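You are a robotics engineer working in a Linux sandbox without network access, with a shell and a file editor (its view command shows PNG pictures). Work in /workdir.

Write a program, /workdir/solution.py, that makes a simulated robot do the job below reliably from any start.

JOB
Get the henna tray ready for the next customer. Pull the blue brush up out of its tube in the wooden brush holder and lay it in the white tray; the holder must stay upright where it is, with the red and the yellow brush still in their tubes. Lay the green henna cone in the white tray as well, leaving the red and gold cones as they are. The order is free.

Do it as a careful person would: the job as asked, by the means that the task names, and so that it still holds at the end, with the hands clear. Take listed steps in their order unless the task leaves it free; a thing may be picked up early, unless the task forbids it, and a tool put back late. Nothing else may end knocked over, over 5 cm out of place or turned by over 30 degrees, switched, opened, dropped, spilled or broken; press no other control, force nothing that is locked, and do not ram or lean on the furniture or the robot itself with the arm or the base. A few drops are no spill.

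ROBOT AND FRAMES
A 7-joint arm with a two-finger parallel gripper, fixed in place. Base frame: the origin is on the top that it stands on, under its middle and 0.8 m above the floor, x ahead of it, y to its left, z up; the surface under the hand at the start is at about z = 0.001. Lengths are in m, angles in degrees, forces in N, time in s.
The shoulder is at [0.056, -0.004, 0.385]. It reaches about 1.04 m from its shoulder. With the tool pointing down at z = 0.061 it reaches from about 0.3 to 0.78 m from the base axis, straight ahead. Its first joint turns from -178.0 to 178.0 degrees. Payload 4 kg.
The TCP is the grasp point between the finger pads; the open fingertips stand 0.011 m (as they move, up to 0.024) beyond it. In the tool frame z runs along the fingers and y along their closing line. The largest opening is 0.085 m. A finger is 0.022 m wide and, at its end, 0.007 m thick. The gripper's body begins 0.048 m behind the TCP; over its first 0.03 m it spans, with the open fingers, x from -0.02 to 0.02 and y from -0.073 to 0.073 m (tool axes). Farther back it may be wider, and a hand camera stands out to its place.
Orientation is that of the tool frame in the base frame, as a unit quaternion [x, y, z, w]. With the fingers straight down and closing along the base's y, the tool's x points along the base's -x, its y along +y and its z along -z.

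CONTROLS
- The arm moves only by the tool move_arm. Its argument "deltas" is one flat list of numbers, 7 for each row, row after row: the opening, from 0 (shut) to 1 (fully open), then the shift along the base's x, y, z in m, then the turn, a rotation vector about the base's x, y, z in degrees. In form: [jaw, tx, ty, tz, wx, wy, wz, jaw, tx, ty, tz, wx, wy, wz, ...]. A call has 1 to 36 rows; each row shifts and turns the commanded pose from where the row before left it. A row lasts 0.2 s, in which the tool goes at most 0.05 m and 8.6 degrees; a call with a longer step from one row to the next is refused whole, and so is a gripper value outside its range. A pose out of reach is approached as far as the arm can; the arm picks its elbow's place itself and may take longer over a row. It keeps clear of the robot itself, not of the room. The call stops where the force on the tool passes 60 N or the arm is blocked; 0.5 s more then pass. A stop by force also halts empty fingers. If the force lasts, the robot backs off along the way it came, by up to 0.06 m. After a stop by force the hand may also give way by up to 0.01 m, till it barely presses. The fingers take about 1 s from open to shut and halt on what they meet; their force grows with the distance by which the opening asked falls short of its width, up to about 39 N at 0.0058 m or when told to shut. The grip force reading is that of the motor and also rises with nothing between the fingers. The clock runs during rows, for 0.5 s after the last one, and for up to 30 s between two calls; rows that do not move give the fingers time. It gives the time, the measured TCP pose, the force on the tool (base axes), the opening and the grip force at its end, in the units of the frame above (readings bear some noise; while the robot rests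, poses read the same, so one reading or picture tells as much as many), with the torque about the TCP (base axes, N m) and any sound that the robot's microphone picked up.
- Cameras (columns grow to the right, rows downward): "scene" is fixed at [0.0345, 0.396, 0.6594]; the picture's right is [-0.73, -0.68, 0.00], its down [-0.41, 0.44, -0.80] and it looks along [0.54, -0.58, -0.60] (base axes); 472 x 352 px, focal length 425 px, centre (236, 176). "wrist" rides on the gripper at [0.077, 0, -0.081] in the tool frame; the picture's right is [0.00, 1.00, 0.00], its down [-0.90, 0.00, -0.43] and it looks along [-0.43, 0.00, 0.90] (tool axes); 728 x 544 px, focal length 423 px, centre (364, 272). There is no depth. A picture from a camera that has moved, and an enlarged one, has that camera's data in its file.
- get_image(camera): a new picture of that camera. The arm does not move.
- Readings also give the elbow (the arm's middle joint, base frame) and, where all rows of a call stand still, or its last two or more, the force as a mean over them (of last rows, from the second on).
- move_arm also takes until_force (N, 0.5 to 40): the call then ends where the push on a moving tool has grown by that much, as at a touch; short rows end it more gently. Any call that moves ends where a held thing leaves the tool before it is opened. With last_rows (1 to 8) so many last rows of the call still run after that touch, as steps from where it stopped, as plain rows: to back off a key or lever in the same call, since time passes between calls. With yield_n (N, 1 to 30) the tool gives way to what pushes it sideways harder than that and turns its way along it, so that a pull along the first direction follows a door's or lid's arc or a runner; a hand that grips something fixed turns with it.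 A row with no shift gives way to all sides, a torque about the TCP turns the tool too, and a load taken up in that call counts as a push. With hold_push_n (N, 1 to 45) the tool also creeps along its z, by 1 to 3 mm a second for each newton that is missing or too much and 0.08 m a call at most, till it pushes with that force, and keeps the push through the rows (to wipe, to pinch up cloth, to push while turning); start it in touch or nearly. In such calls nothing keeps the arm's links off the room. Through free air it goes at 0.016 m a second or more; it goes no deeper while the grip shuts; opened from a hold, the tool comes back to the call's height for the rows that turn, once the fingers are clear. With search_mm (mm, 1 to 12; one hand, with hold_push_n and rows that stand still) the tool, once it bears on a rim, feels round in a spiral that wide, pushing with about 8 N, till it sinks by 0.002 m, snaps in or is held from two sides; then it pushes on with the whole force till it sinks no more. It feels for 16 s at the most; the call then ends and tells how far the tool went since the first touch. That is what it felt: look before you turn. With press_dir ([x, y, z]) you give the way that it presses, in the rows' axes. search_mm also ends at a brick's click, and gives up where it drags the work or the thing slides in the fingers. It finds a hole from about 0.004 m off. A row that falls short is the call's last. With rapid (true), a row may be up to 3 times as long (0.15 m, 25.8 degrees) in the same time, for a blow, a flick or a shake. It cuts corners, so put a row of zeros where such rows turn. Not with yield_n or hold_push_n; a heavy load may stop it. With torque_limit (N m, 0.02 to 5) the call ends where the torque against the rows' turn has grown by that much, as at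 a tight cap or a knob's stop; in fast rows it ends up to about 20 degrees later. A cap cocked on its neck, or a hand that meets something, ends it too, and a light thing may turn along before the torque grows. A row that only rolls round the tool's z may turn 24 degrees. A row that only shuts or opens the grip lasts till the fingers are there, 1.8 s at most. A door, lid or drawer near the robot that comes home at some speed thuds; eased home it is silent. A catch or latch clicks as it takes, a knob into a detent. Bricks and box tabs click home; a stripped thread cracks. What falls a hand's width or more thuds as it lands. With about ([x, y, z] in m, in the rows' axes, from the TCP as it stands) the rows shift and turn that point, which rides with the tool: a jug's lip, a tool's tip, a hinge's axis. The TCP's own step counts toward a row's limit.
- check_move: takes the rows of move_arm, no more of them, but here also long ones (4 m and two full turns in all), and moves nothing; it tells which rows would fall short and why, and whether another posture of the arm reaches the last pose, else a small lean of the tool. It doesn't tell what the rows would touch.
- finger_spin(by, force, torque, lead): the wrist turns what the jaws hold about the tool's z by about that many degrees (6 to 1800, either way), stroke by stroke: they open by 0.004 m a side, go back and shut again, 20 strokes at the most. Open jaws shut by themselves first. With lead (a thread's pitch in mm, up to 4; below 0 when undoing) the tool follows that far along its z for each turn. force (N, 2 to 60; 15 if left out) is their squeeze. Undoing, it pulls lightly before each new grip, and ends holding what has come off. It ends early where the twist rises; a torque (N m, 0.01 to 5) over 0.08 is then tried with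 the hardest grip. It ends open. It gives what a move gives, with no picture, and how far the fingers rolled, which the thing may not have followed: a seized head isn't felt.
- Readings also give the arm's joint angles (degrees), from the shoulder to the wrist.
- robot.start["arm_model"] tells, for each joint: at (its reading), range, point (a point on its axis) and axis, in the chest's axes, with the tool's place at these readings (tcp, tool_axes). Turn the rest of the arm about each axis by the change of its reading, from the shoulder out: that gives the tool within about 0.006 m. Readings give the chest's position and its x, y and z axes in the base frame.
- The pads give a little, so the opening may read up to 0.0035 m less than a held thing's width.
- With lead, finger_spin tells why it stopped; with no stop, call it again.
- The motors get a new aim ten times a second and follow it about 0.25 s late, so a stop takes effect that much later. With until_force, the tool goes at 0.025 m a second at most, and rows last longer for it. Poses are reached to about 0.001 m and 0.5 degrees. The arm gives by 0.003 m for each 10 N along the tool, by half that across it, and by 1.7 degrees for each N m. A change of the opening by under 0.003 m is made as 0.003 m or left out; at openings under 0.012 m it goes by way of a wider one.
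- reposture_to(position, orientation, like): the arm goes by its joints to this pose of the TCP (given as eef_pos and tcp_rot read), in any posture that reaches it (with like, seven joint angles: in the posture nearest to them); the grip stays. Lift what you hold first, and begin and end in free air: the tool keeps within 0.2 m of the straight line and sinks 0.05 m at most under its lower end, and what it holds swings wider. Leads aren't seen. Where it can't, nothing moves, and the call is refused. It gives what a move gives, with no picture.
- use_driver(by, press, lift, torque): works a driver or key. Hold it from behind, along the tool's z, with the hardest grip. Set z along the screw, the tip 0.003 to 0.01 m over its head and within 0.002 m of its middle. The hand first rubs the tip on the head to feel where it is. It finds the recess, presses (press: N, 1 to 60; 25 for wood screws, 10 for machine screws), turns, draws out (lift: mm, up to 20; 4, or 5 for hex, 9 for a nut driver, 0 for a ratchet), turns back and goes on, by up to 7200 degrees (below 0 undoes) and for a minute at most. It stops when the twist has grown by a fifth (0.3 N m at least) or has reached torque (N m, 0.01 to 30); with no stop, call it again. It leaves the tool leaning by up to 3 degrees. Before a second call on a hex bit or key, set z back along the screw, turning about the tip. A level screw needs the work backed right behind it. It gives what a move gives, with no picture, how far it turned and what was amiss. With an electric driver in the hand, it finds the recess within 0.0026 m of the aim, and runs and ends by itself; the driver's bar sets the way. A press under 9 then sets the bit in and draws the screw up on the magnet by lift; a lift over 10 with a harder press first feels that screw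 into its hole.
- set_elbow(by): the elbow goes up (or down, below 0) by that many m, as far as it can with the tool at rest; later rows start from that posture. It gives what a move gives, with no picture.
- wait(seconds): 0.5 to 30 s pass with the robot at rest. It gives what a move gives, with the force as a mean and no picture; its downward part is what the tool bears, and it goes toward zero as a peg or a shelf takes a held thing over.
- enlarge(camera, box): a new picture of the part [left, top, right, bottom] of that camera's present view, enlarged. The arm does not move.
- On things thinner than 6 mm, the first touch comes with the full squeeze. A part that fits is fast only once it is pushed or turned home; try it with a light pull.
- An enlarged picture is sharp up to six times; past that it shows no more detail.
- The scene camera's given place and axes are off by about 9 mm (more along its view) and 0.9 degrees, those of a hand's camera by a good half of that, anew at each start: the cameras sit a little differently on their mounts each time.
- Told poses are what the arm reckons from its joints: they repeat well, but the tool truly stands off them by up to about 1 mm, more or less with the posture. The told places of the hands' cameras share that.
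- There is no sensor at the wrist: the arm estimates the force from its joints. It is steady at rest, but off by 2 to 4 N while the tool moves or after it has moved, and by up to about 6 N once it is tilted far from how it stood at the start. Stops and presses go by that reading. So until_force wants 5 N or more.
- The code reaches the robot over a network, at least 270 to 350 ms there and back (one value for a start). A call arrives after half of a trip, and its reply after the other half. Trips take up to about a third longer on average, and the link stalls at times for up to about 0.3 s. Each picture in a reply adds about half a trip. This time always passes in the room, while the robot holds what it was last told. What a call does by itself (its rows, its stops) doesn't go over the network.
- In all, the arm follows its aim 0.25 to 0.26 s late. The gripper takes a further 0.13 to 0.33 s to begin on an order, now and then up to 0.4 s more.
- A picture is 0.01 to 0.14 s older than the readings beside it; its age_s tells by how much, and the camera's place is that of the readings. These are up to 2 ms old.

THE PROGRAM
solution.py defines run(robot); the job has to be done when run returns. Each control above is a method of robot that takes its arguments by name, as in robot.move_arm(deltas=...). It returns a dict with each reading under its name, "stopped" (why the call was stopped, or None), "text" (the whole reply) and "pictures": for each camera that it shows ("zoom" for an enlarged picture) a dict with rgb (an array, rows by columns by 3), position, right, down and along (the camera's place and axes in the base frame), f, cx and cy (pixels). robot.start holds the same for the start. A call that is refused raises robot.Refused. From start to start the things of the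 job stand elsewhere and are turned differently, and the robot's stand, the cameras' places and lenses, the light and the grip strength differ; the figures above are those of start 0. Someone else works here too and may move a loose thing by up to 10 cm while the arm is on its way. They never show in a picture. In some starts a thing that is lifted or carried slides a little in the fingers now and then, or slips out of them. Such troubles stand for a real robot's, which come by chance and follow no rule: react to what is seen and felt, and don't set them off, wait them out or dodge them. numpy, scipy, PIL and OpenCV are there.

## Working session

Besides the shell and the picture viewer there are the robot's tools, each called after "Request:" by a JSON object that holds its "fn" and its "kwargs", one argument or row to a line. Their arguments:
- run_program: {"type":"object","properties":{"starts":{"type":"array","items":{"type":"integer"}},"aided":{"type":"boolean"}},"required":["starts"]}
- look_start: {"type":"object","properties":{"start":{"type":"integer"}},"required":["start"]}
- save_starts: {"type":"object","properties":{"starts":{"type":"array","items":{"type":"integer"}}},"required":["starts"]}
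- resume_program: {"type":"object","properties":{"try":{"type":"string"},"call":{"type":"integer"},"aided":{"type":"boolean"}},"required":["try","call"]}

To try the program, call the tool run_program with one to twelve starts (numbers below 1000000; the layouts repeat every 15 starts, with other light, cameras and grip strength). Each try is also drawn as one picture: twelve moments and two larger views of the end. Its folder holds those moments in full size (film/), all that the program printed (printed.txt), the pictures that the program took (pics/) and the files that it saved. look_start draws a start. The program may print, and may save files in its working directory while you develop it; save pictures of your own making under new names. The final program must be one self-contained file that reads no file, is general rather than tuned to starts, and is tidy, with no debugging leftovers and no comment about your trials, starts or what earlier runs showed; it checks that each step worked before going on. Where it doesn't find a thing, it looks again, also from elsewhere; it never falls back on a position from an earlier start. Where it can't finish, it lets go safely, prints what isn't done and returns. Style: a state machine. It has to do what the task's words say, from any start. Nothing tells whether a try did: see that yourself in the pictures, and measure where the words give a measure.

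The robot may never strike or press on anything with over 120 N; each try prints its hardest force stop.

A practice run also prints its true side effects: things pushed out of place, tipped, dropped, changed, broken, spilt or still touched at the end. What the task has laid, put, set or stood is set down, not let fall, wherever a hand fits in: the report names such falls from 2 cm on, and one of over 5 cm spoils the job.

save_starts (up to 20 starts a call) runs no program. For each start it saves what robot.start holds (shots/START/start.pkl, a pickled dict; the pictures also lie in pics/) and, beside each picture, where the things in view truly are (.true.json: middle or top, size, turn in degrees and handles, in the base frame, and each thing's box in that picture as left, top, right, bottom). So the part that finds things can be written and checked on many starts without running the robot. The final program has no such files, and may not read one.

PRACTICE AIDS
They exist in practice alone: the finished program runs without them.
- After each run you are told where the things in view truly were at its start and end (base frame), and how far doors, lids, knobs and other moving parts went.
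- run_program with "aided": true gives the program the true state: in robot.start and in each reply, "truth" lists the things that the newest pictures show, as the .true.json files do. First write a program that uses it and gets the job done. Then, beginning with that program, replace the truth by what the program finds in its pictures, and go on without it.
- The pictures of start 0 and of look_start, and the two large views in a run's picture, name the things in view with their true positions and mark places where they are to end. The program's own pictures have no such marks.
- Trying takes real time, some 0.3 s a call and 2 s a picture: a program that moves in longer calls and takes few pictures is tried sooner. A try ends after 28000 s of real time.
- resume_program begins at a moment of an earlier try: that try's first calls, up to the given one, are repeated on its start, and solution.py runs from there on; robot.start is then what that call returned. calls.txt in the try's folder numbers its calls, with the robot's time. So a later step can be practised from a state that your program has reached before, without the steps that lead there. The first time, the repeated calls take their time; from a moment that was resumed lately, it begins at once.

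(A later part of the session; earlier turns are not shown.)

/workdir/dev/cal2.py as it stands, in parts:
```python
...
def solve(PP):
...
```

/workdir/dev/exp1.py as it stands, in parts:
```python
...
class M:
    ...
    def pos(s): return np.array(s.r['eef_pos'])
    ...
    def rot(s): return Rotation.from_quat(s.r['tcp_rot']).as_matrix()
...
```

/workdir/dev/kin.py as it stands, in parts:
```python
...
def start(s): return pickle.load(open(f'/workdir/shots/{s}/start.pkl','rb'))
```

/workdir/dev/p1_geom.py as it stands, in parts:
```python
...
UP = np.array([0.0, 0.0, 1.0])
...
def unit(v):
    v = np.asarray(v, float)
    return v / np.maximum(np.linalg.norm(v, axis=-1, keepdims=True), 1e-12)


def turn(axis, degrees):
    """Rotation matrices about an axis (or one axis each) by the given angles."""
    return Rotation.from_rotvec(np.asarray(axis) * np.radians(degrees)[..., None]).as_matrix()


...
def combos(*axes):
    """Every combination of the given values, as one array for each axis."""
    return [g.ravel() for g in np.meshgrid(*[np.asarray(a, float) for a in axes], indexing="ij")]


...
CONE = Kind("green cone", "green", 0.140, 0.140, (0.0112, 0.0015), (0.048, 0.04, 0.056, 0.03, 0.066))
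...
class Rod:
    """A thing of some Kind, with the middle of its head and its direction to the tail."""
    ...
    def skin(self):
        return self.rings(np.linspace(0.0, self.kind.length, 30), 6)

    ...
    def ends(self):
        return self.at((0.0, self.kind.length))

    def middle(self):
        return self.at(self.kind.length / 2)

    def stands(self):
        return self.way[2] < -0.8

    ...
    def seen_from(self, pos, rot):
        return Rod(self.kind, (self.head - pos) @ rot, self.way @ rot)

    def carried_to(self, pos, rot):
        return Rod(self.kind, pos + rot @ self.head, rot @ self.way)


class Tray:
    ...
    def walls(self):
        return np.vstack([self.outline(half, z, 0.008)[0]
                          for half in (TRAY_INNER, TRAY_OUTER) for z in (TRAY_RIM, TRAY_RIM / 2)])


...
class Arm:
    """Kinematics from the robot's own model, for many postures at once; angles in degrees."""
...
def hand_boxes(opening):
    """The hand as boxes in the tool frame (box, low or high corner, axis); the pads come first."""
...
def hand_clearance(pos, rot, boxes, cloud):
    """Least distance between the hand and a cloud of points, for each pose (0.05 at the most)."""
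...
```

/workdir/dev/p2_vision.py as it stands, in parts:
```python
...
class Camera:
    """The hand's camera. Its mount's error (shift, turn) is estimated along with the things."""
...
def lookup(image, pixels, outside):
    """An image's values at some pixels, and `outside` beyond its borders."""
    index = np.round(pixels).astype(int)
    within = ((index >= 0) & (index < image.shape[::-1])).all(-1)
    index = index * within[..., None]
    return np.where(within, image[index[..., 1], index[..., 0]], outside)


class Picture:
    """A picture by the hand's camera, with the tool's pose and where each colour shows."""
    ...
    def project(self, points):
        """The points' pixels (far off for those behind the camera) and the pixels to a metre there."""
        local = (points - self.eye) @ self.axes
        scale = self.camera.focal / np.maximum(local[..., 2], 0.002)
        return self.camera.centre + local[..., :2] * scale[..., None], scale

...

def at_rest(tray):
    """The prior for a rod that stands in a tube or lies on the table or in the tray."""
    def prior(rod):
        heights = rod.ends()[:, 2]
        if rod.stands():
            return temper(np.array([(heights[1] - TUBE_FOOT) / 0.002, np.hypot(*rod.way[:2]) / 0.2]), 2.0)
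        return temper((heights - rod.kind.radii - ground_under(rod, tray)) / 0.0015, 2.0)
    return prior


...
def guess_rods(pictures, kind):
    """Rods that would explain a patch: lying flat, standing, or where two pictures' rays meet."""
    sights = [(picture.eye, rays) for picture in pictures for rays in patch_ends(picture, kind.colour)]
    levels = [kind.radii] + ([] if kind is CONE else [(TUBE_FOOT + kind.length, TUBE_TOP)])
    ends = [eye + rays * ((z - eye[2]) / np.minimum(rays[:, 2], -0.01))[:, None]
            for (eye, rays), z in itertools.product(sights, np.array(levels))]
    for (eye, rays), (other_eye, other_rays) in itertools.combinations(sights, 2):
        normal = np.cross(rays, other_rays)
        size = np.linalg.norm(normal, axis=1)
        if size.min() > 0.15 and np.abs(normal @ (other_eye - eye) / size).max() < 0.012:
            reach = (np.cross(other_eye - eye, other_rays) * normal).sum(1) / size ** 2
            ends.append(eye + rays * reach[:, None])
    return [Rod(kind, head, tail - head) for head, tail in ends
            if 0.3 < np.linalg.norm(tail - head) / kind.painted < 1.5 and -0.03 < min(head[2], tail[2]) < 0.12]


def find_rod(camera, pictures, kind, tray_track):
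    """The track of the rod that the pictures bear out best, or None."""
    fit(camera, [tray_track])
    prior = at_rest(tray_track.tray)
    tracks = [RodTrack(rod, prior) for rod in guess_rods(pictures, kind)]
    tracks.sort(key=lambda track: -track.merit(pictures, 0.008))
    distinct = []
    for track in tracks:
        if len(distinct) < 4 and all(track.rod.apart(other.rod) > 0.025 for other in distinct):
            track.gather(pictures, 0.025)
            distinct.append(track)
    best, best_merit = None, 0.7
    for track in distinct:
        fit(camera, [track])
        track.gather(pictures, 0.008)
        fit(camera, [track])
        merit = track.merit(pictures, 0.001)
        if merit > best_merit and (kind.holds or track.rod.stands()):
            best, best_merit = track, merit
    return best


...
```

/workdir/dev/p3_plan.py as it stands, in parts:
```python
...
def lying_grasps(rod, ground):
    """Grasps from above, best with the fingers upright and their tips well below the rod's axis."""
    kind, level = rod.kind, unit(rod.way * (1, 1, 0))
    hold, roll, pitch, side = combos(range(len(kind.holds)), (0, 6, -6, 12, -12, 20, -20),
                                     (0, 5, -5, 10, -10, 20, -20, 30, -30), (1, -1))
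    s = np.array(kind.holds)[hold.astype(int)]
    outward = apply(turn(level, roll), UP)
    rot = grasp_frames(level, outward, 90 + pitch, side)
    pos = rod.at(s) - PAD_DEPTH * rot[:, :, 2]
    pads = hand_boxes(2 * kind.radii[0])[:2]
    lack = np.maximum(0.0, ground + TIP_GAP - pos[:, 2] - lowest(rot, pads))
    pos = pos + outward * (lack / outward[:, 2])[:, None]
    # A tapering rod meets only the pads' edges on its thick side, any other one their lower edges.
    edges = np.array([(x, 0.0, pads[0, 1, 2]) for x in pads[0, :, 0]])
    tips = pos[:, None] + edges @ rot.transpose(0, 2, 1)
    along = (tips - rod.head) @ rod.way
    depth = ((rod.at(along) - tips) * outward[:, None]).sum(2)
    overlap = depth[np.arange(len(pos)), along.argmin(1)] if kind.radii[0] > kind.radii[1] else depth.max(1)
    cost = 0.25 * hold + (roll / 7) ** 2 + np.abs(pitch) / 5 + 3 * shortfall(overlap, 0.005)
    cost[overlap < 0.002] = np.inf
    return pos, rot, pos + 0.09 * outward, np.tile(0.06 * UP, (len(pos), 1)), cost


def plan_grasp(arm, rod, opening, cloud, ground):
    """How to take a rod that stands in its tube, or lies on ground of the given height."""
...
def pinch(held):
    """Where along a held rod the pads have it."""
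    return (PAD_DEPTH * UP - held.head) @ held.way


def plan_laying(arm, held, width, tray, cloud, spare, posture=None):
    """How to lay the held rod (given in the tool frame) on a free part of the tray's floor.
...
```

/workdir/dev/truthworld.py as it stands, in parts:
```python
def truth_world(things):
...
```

```bash
cd /workdir; python - <<'EOF'
s=open('dev/p2_vision.py').read()
s=s.replace('''    return [Rod(kind, head, tail - head) for head, tail in ends
            if 0.3 < np.linalg.norm(tail - head) / kind.painted < 1.5 and -0.03 < min(head[2], tail[2]) < 0.12]
''','''    rods = [Rod(kind, head, tail - head) for head, tail in ends
            if 0.3 < np.linalg.norm(tail - head) / kind.painted < 1.5]
    return [rod for rod in rods if could_rest(rod)]
''')
s=s.replace('''def at_rest(tray):''','''def could_rest(rod):
    """Whether the rod could stand in a tube, or lie on or lean against the things on the table."""
    low = rod.ends()[:, 2].min()
    if rod.stands():
        return rod.kind is not CONE and -0.03 < low < 0.04
    return bool(rod.kind.holds) and rod.way[2] < 0.8 and -0.02 < low < 0.045


def at_rest(tray):''')
s=s.replace("if merit > best_merit and (kind.holds or track.rod.stands()):","if merit > best_merit and could_rest(track.rod):")
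open('dev/p2_vision.py','w').write(s)
EOF
python dev/tv.py | grep '^runs\|^   [cb]' | cut -c1-60 | paste - - - 
cat > dev/t2.py <<'EOF'
import sys,time,json,pickle
for f in ('p1_geom','p2_vision','p3_plan','truthworld'): exec(open(f'dev/{f}.py').read())
np.set_printoptions(precision=3,suppress=True,linewidth=160)
for s in range(15):
    arm=Arm(pickle.load(open(f'shots/{s}/start.pkl','rb')))
    W=truth_world(json.load(open(f'shots/{s}/pics/000_scene.true.json'))['things'])
    cloud=W['cloud']; rods={'brush':W['brush'],'cone':W['cone']}
    for name in ('cone','brush'):
        rod=rods[name]; other=rods['brush' if name=='cone' else 'cone']
        cl=np.vstack([cloud,other.skin()]); op=2*rod.kind.radii[0]+0.022
        g=plan_grasp(arm,rod,op,cl,0.0)
        if not g: print(s,name,'NO GRASP'); continue
        held=rod.seen_from(g.pos,g.rot)
        l=plan_laying(arm,held,0.012 if name=='brush' else 0.018,W['tray'],cl,name=='cone')
        print(s,name,f'c={g.cost:.2f} z={g.pos[2]:.4f} sl={np.degrees(np.arccos(held.way[2])):.0f} sd={np.sign(held.way[0]):.0f} s={pinch(held):.3f} gap={hand_clearance(g.pos[None],g.rot[None],hand_boxes(op),cl)[0]:.3f}',g.posture.round().astype(int),end=' | ')
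        if not l: print('NO LAY'); continue
        r2=held.carried_to(l.pos,l.rot); rods[name]=r2
        print(f'c={l.cost:.2f} tilt={np.degrees(np.arccos(-l.rot[2,2])):.0f}',l.posture.round().astype(int))
EOF
python dev/t2.py
```

```text
runs/006_start0/log.pkl 5.9s mount [-2.7 -0.6 -3.  -4.6 -3.6	   cone [-0.1 -1.7 -1.8  2.1  0.8] 2.76	   brush [ 2.1 -1.5 -2.8  0.1  3.8] 2.91
runs/006_start1/log.pkl 5.8s mount [  4.    3.4   1.2   7.1 	   cone [-0.9  2.3  1.2  1.3  0.1] 2.66	   brush [ 0.3 -1.1 -2.6 -2.8  0.7] 3.0
runs/006_start10/log.pkl 5.5s mount [ 1.9  2.   0.1  0.3 -3.	   cone [0.3 2.  2.6 1.6 0.2] 2.91	   brush [ 1.8  0.5 -3.5  1.   5. ] 2.38
runs/006_start11/log.pkl 4.7s mount [-1.   0.4  8.3  2.4  0.	   cone [0.4 1.6 2.3 2.5 0.4] 2.81	   brush [-0.3  1.7  1.4  1.7  1.4] 2.74
runs/006_start12/log.pkl 5.9s mount [-1.1 -1.7 -0.6 -3.9  0.	   cone [ 2.3  1.4 -0.2  1.4  0.9] 2.91	   brush [ 1.  -0.3 -1.7 -2.  -0.7] 2.68
runs/006_start2/log.pkl 5.6s mount [ 3.  -2.4 -3.4  5.8  1.7	   cone [ 1.6 -1.4 -2.7  2.3  0.1] 2.81	   brush [ 1.5  0.4 -1.9  1.6  3. ] 2.69
runs/006_start3/log.pkl 6.1s mount [-1.7 -1.4  1.8 -5.5  0.3	   cone [ 1.8 -2.1 -0.4  1.6  0.8] 2.91	   brush [ 1.6  0.5 -1.1 -1.6 -0.3] 2.25
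runs/006_start5/log.pkl 5.2s mount [-2.4 -1.1 -2.3 -0.3 -2.6	   cone [-0.7 -0.1 -0.5  1.4  0.1] 2.62	   brush [ 1.2  1.1 -0.3 -2.3  1.5] 2.62
runs/006_start7/log.pkl 4.8s mount [-0.6  0.9 -6.4 -3.7 -4.5	   cone [0.1 1.  0.3 1.9 0.9] 2.81	   brush [ 2.7  0.4 -1.9  1.4  3.5] 2.94
runs/003_start9/log.pkl 3.8s mount [ 3.5  1.2 -8.8  0.6 -4.3	   cone [ 3.  -1.5  0.2  1.5  0.2] 2.04	   brush [ 1.5 -1.1 -1.1 -1.2  2.8] 2.0
0 cone c=0.33 z=0.0258 sl=86 sd=-1 s=0.040 gap=0.015 [ -6  52 -17  85  18  46  10] | c=0.64 tilt=8 [ -8  67  10  48 -11  58 -85]
0 brush c=1.57 z=0.1466 sl=25 sd=1 s=0.045 gap=0.015 [  1  49  -9  75  -9  77 -50] | c=3.78 tilt=32 [  7  76  19  29  13  69 -97]
1 cone c=0.53 z=0.0258 sl=86 sd=1 s=0.040 gap=0.013 [ -4  45 -24 108  31  34  91] | c=0.09 tilt=0 [ -1  64  15  55 -15  63 -48]
1 brush c=1.57 z=0.1466 sl=25 sd=1 s=0.045 gap=0.015 [48 40 -3 94 31 60 67] | c=1.74 tilt=37 [ 18  64  15  64  31  47 -95]
2 cone c=0.00 z=0.0258 sl=86 sd=1 s=0.048 gap=0.050 [-10  56 -17  76  19  51  34] | c=0.36 tilt=5 [-12  69   3  42  -8  67  63]
2 brush c=1.57 z=0.1466 sl=25 sd=1 s=0.045 gap=0.015 [  4  46  -9  83 -11  72 -53] | c=1.61 tilt=37 [-33  71 -11  47 -31  58  93]
3 cone c=0.85 z=0.0276 sl=86 sd=1 s=0.047 gap=0.020 [ 42  47  24 101 -20  42 -33] | c=0.09 tilt=0 [-11  63  -9  56   9  61  80]
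3 brush c=1.57 z=0.1466 sl=25 sd=1 s=0.045 gap=0.015 [  6  36 -11 105 -14  59 -53] | c=1.30 tilt=43 [-42  69 -26  66 -19  63 118]
4 cone c=2.91 z=0.0258 sl=86 sd=1 s=0.030 gap=0.006 [  0  54 -18  81  19  48  98] | c=0.18 tilt=10 [ -11   55   14   78  -29   46 -101]
4 brush c=1.57 z=0.1466 sl=25 sd=1 s=0.045 gap=0.015 [  1  49  -9  75  -9  77 -50] | c=1.25 tilt=43 [-59  64 -29  82 -29  39 110]
5 cone c=0.00 z=0.0258 sl=86 sd=1 s=0.048 gap=0.034 [-33  53 -49 109  57  46 151] | c=0.17 tilt=5 [-11  65  14  52 -12  60 -22]
5 brush c=1.57 z=0.1466 sl=25 sd=1 s=0.045 gap=0.015 [  2  48  -9  78 -10  75 -51] | c=2.07 tilt=37 [  8  60  14  73  37  34 -90]
6 cone c=0.60 z=0.0258 sl=86 sd=-1 s=0.048 gap=0.050 [ 11  40  30 122 -43  28  -3] | c=0.09 tilt=0 [   4   62   25   62  -25   61 -122]
6 brush c=1.57 z=0.1466 sl=25 sd=1 s=0.045 gap=0.015 [  3  46  -9  81 -11  73 -52] | c=1.49 tilt=37 [-39  57 -19  85 -38  29  99]
7 cone c=0.00 z=0.0258 sl=86 sd=1 s=0.048 gap=0.050 [ 26  53  17  82 -18  48 -18] | c=0.09 tilt=0 [-18  63  13  58 -13  61 -15]
7 brush c=1.57 z=0.1466 sl=25 sd=1 s=0.045 gap=0.015 [  7  44  -9  87 -12  69 -54] | c=2.55 tilt=31 [ -3  53   8  83  38  32 -85]
8 cone c=0.92 z=0.0258 sl=86 sd=-1 s=0.048 gap=0.050 [  3  40  22 119 -32  27 -65] | c=0.29 tilt=0 [-11  69  11  43 -11  69 -95]
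8 brush c=1.14 z=0.1435 sl=45 sd=1 s=0.045 gap=0.010 [ 39  63  10  68   3 101  15] | c=1.59 tilt=29 [-28  75  -6  36 -25  66  89]
9 cone c=0.00 z=0.0258 sl=86 sd=1 s=0.048 gap=0.050 [  1  50 -22  94  26  41 102] | c=0.09 tilt=0 [-28  63 -19  59  19  60 111]
9 brush c=1.39 z=0.1435 sl=45 sd=1 s=0.045 gap=0.010 [ 39  65  10  62   3 105  15] | c=0.63 tilt=29 [  5  62  12  67  24  47 -93]
10 cone c=0.42 z=0.0258 sl=86 sd=-1 s=0.048 gap=0.042 [ 22  43 -19 111  26  30  70] | c=0.09 tilt=0 [-10  53  16  83 -18  46 -12]
10 brush c=1.14 z=0.1435 sl=45 sd=1 s=0.045 gap=0.010 [ 39  63  10  67   3 101  15] | c=1.03 tilt=23 [-41  74 -39  43  28  92 151]
11 cone c=0.27 z=0.0258 sl=86 sd=1 s=0.048 gap=0.050 [ 13  43  21 110 -27  32 -82] | c=0.10 tilt=0 [-10  65  -1  52   1  63  90]
11 brush c=1.57 z=0.1466 sl=25 sd=1 s=0.045 gap=0.015 [ 12  51  -8  71 -13  77 -60] | c=2.10 tilt=37 [  15   76   21   34   17   75 -100]
12 cone c=0.92 z=0.0258 sl=86 sd=-1 s=0.048 gap=0.050 [-28  45 -46 133  70  33 155] | c=0.09 tilt=0 [-24  61 -13  63  13  57  92]
12 brush c=1.57 z=0.1466 sl=25 sd=1 s=0.045 gap=0.015 [ 17  39 -10  98 -17  60 -61] | c=1.69 tilt=37 [   8   73   23   42   15   73 -104]
13 cone c=1.15 z=0.0276 sl=86 sd=-1 s=0.047 gap=0.050 [ -8  42 -19 114  24  34  74] | c=0.09 tilt=0 [-23  62 -12  59  12  60  91]
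13 brush c=1.57 z=0.1466 sl=25 sd=1 s=0.045 gap=0.015 [ 15  40 -10  96 -16  61 -60] | c=1.99 tilt=37 [   7   76   21   35   16   78 -104]
14 cone c=1.40 z=0.0258 sl=86 sd=-1 s=0.048 gap=0.032 [  1  39 -34 135  64  23  74] | c=0.09 tilt=0 [-19  53 -15  84  16  45  -5]
14 brush c=1.57 z=0.1466 sl=25 sd=1 s=0.045 gap=0.015 [ 69  37  -9 102  25  64  43] | c=3.02 tilt=25 [  -2   72   34   37  -19   98 -147]
```

```bash
cd /workdir; sed -i 's|np.abs(pitch) / 5 + 3|np.abs(pitch) / 3 + 3|' dev/p3_plan.py; cat > dev/views.py <<'EOF'
import sys,time,json,pickle
for f in ('p1_geom','p2_vision','p3_plan','truthworld'): exec(open(f'dev/{f}.py').read())
np.set_printoptions(precision=2,suppress=True,linewidth=160)
def pose(cam,place,target,heading):
    along=unit(np.array([*target,0])-place); right=unit(np.cross(along,turn(UP,heading)[:,0]))
    rot=np.stack([right,np.cross(along,right),along],1)@cam.given_axes.T
    return place-rot@cam.given_place,rot
V=eval(sys.argv[1])
tot={}
img=np.zeros((len(V),130,160))
for s in range(15):
    st=pickle.load(open(f'shots/{s}/start.pkl','rb')); arm=Arm(st); cam=Camera(st)
    th=json.load(open(f'shots/{s}/pics/000_scene.true.json'))['things']; W=truth_world(th)
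    parts=dict(cone=W['cone'].skin(),brush=W['brush'].skin(),tray=W['tray'].walls())
    for n in ('red dye brush','yellow dye brush'):
        t=[t for t in th if t['name']==n][0]; parts[n[:3]]=W['brush'].skin()-W['brush'].middle()+t['centre']
    for t in th:
        if t['name']=='price stand': x,z=combos(np.arange(-.07,.071,.01),np.arange(0,.101,.01)); parts['card']=np.stack([x,0*x,z],1)@turn(UP,t['yaw']).T+np.array(t['centre'])*[1,1,0]
    for i,v in enumerate(V):
        p,R=pose(cam,np.array(v[0]),v[1],v[2]); q,m=arm.solve(p[None],R[None])
        A=R@cam.given_axes; P=Picture(cam,dict(position=p+R@cam.given_place,right=A[:,0],down=A[:,1],along=A[:,2],rgb=np.zeros((544,728,3),np.uint8)),0.085)
        if s in (0,4): print(s,v,q[0].round(),m.round(),p)
        for k,x in parts.items(): tot.setdefault(k,np.full((len(V),15),np.nan))[i,s]=lookup(P.clear,P.project(x)[0],False).mean()
        if s==0: img[i]=lookup(P.clear,P.project(np.stack(combos(np.arange(130)*.01-.1,np.arange(160)*.01-.8,[0]),1))[0],False).reshape(130,160)
for k,v in tot.items(): print(k,'mean',np.nanmean(v,1),'min',np.nanmin(v,1),'minsum %.2f'%np.nanmin(v[:3].sum(0)))
for r,x in zip(img[:3].sum(0)[::-10],np.arange(130)[::-10]*.01-.1): print('%.2f'%x,''.join(str(int(c)) for c in r[::-3]))
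EOF
python dev/views.py "[((0.60,-0.20,0.58),(0.56,-0.14),-25),((0.52,0.0,0.60),(0.50,0.02),15),((0.46,0.24,0.58),(0.47,0.13),55)]"
```

```text
0 ((0.6, -0.2, 0.58), (0.56, -0.14), -25) [-28.  16. -11.  78.   2.  66.  -8.] [28.] [ 0.56 -0.18  0.48]
0 ((0.52, 0.0, 0.6), (0.5, 0.02), 15) [-21.  -0. -11.  96. -13.  64.  28.] [12.] [ 0.48 -0.01  0.49]
0 ((0.46, 0.24, 0.58), (0.47, 0.13), 55) [ 12.   3. -13.  93.  -2.  66.  32.] [15.] [0.44 0.19 0.48]
4 ((0.6, -0.2, 0.58), (0.56, -0.14), -25) [-28.  16. -11.  78.   2.  66.  -8.] [28.] [ 0.56 -0.17  0.48]
4 ((0.52, 0.0, 0.6), (0.5, 0.02), 15) [-20.  -0. -11.  96. -13.  64.  28.] [12.] [ 0.48 -0.01  0.49]
4 ((0.46, 0.24, 0.58), (0.47, 0.13), 55) [ 12.   3. -13.  93.  -2.  66.  31.] [15.] [0.44 0.19 0.48]
cone mean [0.77 1.   1.  ] min [0. 1. 1.] minsum 2.00
brush mean [0.19 0.89 1.  ] min [0.   0.25 1.  ] minsum 1.25
tray mean [0.98 0.97 0.71] min [0.88 0.86 0.5 ] minsum 2.42
red mean [0.06 0.71 1.  ] min [0.   0.   0.98] minsum 1.00
yel mean [0.33 0.94 1.  ] min [0.   0.09 1.  ] minsum 1.09
card mean [0.91 0.61 0.47] min [0.3  0.08 0.  ] minsum 0.38
1.19 000000000000000000000000000000000000000000000000000000
1.09 000000000000000000000010000000000000000000000000000000
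0.99 000000000000000000002222222220000000000000000000000000
0.89 000000000000000000222222222333333332111000000000000000
0.79 000000000000001133333333333333333333333322000000000000
0.69 000000011111113333333333333333333332222221111111000000
0.59 000000011111333333333333333333322222222222111111000000
0.49 000000001222222222222223333333333333333222211110000000
0.39 000000011222222222223333333333333322221111111100000000
0.29 000000111122222222122333333333333331000111111000000000
0.19 000000000012221111110111222333332221000001110000000000
0.09 000000000000001111110111101111000000000000000000000000
-0.01 000000000000000000110000000000000000000000000000000000
```

```bash
cd /workdir; python dev/views.py "[((0.60,-0.20,0.57),(0.53,-0.17),0),((0.56,0.04,0.58),(0.46,0.0),35),((0.48,0.26,0.56),(0.43,0.14),55),((0.62,0.1,0.45),(0.62,0.1),0),((0.5,0.0,0.5),(0.25,0.0),0),((0.4,0.4,0.52),(0.25,0.35),60),((0.5,-0.35,0.52),(0.45,-0.3),-30)]" | grep -v '^4 '
```

```text
0 ((0.6, -0.2, 0.57), (0.53, -0.17), 0) [-39.  19. -16.  75.  -5.  70.  25.] [31.] [ 0.55 -0.2   0.47]
0 ((0.56, 0.04, 0.58), (0.46, 0.0), 35) [-20.  12. -18.  81.  -8.  76.  39.] [24.] [0.51 0.01 0.48]
0 ((0.48, 0.26, 0.56), (0.43, 0.14), 55) [ 12.  10. -16.  87.  -1.  71.  28.] [22.] [0.45 0.21 0.46]
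0 ((0.62, 0.1, 0.45), (0.62, 0.1), 0) [  7.  19. -10. 102.  17.  36. -27.] [31.] [0.59 0.1  0.34]
0 ((0.5, 0.0, 0.5), (0.25, 0.0), 0) [-12.   9. -13.  95.   2.  78.  -2.] [21.] [ 0.42 -0.    0.42]
0 ((0.4, 0.4, 0.52), (0.25, 0.35), 60) [ 27.  16. -18.  88. -10.  68.  18.] [28.] [0.36 0.36 0.42]
0 ((0.5, -0.35, 0.52), (0.45, -0.3), -30) [-52.  17. -12.  88.  -2.  58.  11.] [29.] [ 0.46 -0.32  0.42]
cone mean [0.88 1.   1.   0.88 0.73 0.38 0.46] min [0.   1.   1.   0.48 0.   0.   0.  ] minsum 2.00
brush mean [0.53 0.99 1.   0.44 0.99 0.78 0.03] min [0.   0.92 1.   0.   0.89 0.   0.  ] minsum 1.92
tray mean [0.91 0.9  0.55 0.66 0.09 0.   0.8 ] min [0.69 0.75 0.29 0.32 0.   0.   0.54] minsum 1.96
red mean [0.39 0.96 1.   0.27 0.96 0.93 0.  ] min [0.   0.54 1.   0.   0.71 0.58 0.  ] minsum 1.54
yel mean [0.63 1.   1.   0.71 0.97 0.54 0.18] min [0.   1.   1.   0.   0.77 0.   0.  ] minsum 2.00
card mean [0.99 0.43 0.4  0.02 0.81 0.   1.  ] min [0.93 0.   0.08 0.   0.41 0.   0.99] minsum 1.10
1.19 000000000000000000000000000000000000000000000000000000
1.09 000000000000000000000000000000000000000000000000000000
0.99 000000000000000000000000000000000000000000000000000000
0.89 000000000000000000001111111111111110000000000000000000
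0.79 000000000000000002222223333333333333221111111110000000
0.69 000000000000000122333333333333333333333221111110000000
0.59 000000000000022233333333333333222222222222222111000000
0.49 000000001112222333333333333333332221111111111111000000
0.39 000000001222222333333322233333333333332000111111000000
0.29 000000111112222333222222233333333333322211100000000000
0.19 000000000111222222221111333333333322221110000000000000
0.09 000000000000112222211000012222211100000000000000000000
-0.01 000000000000000122210000001220000000000000000000000000
```

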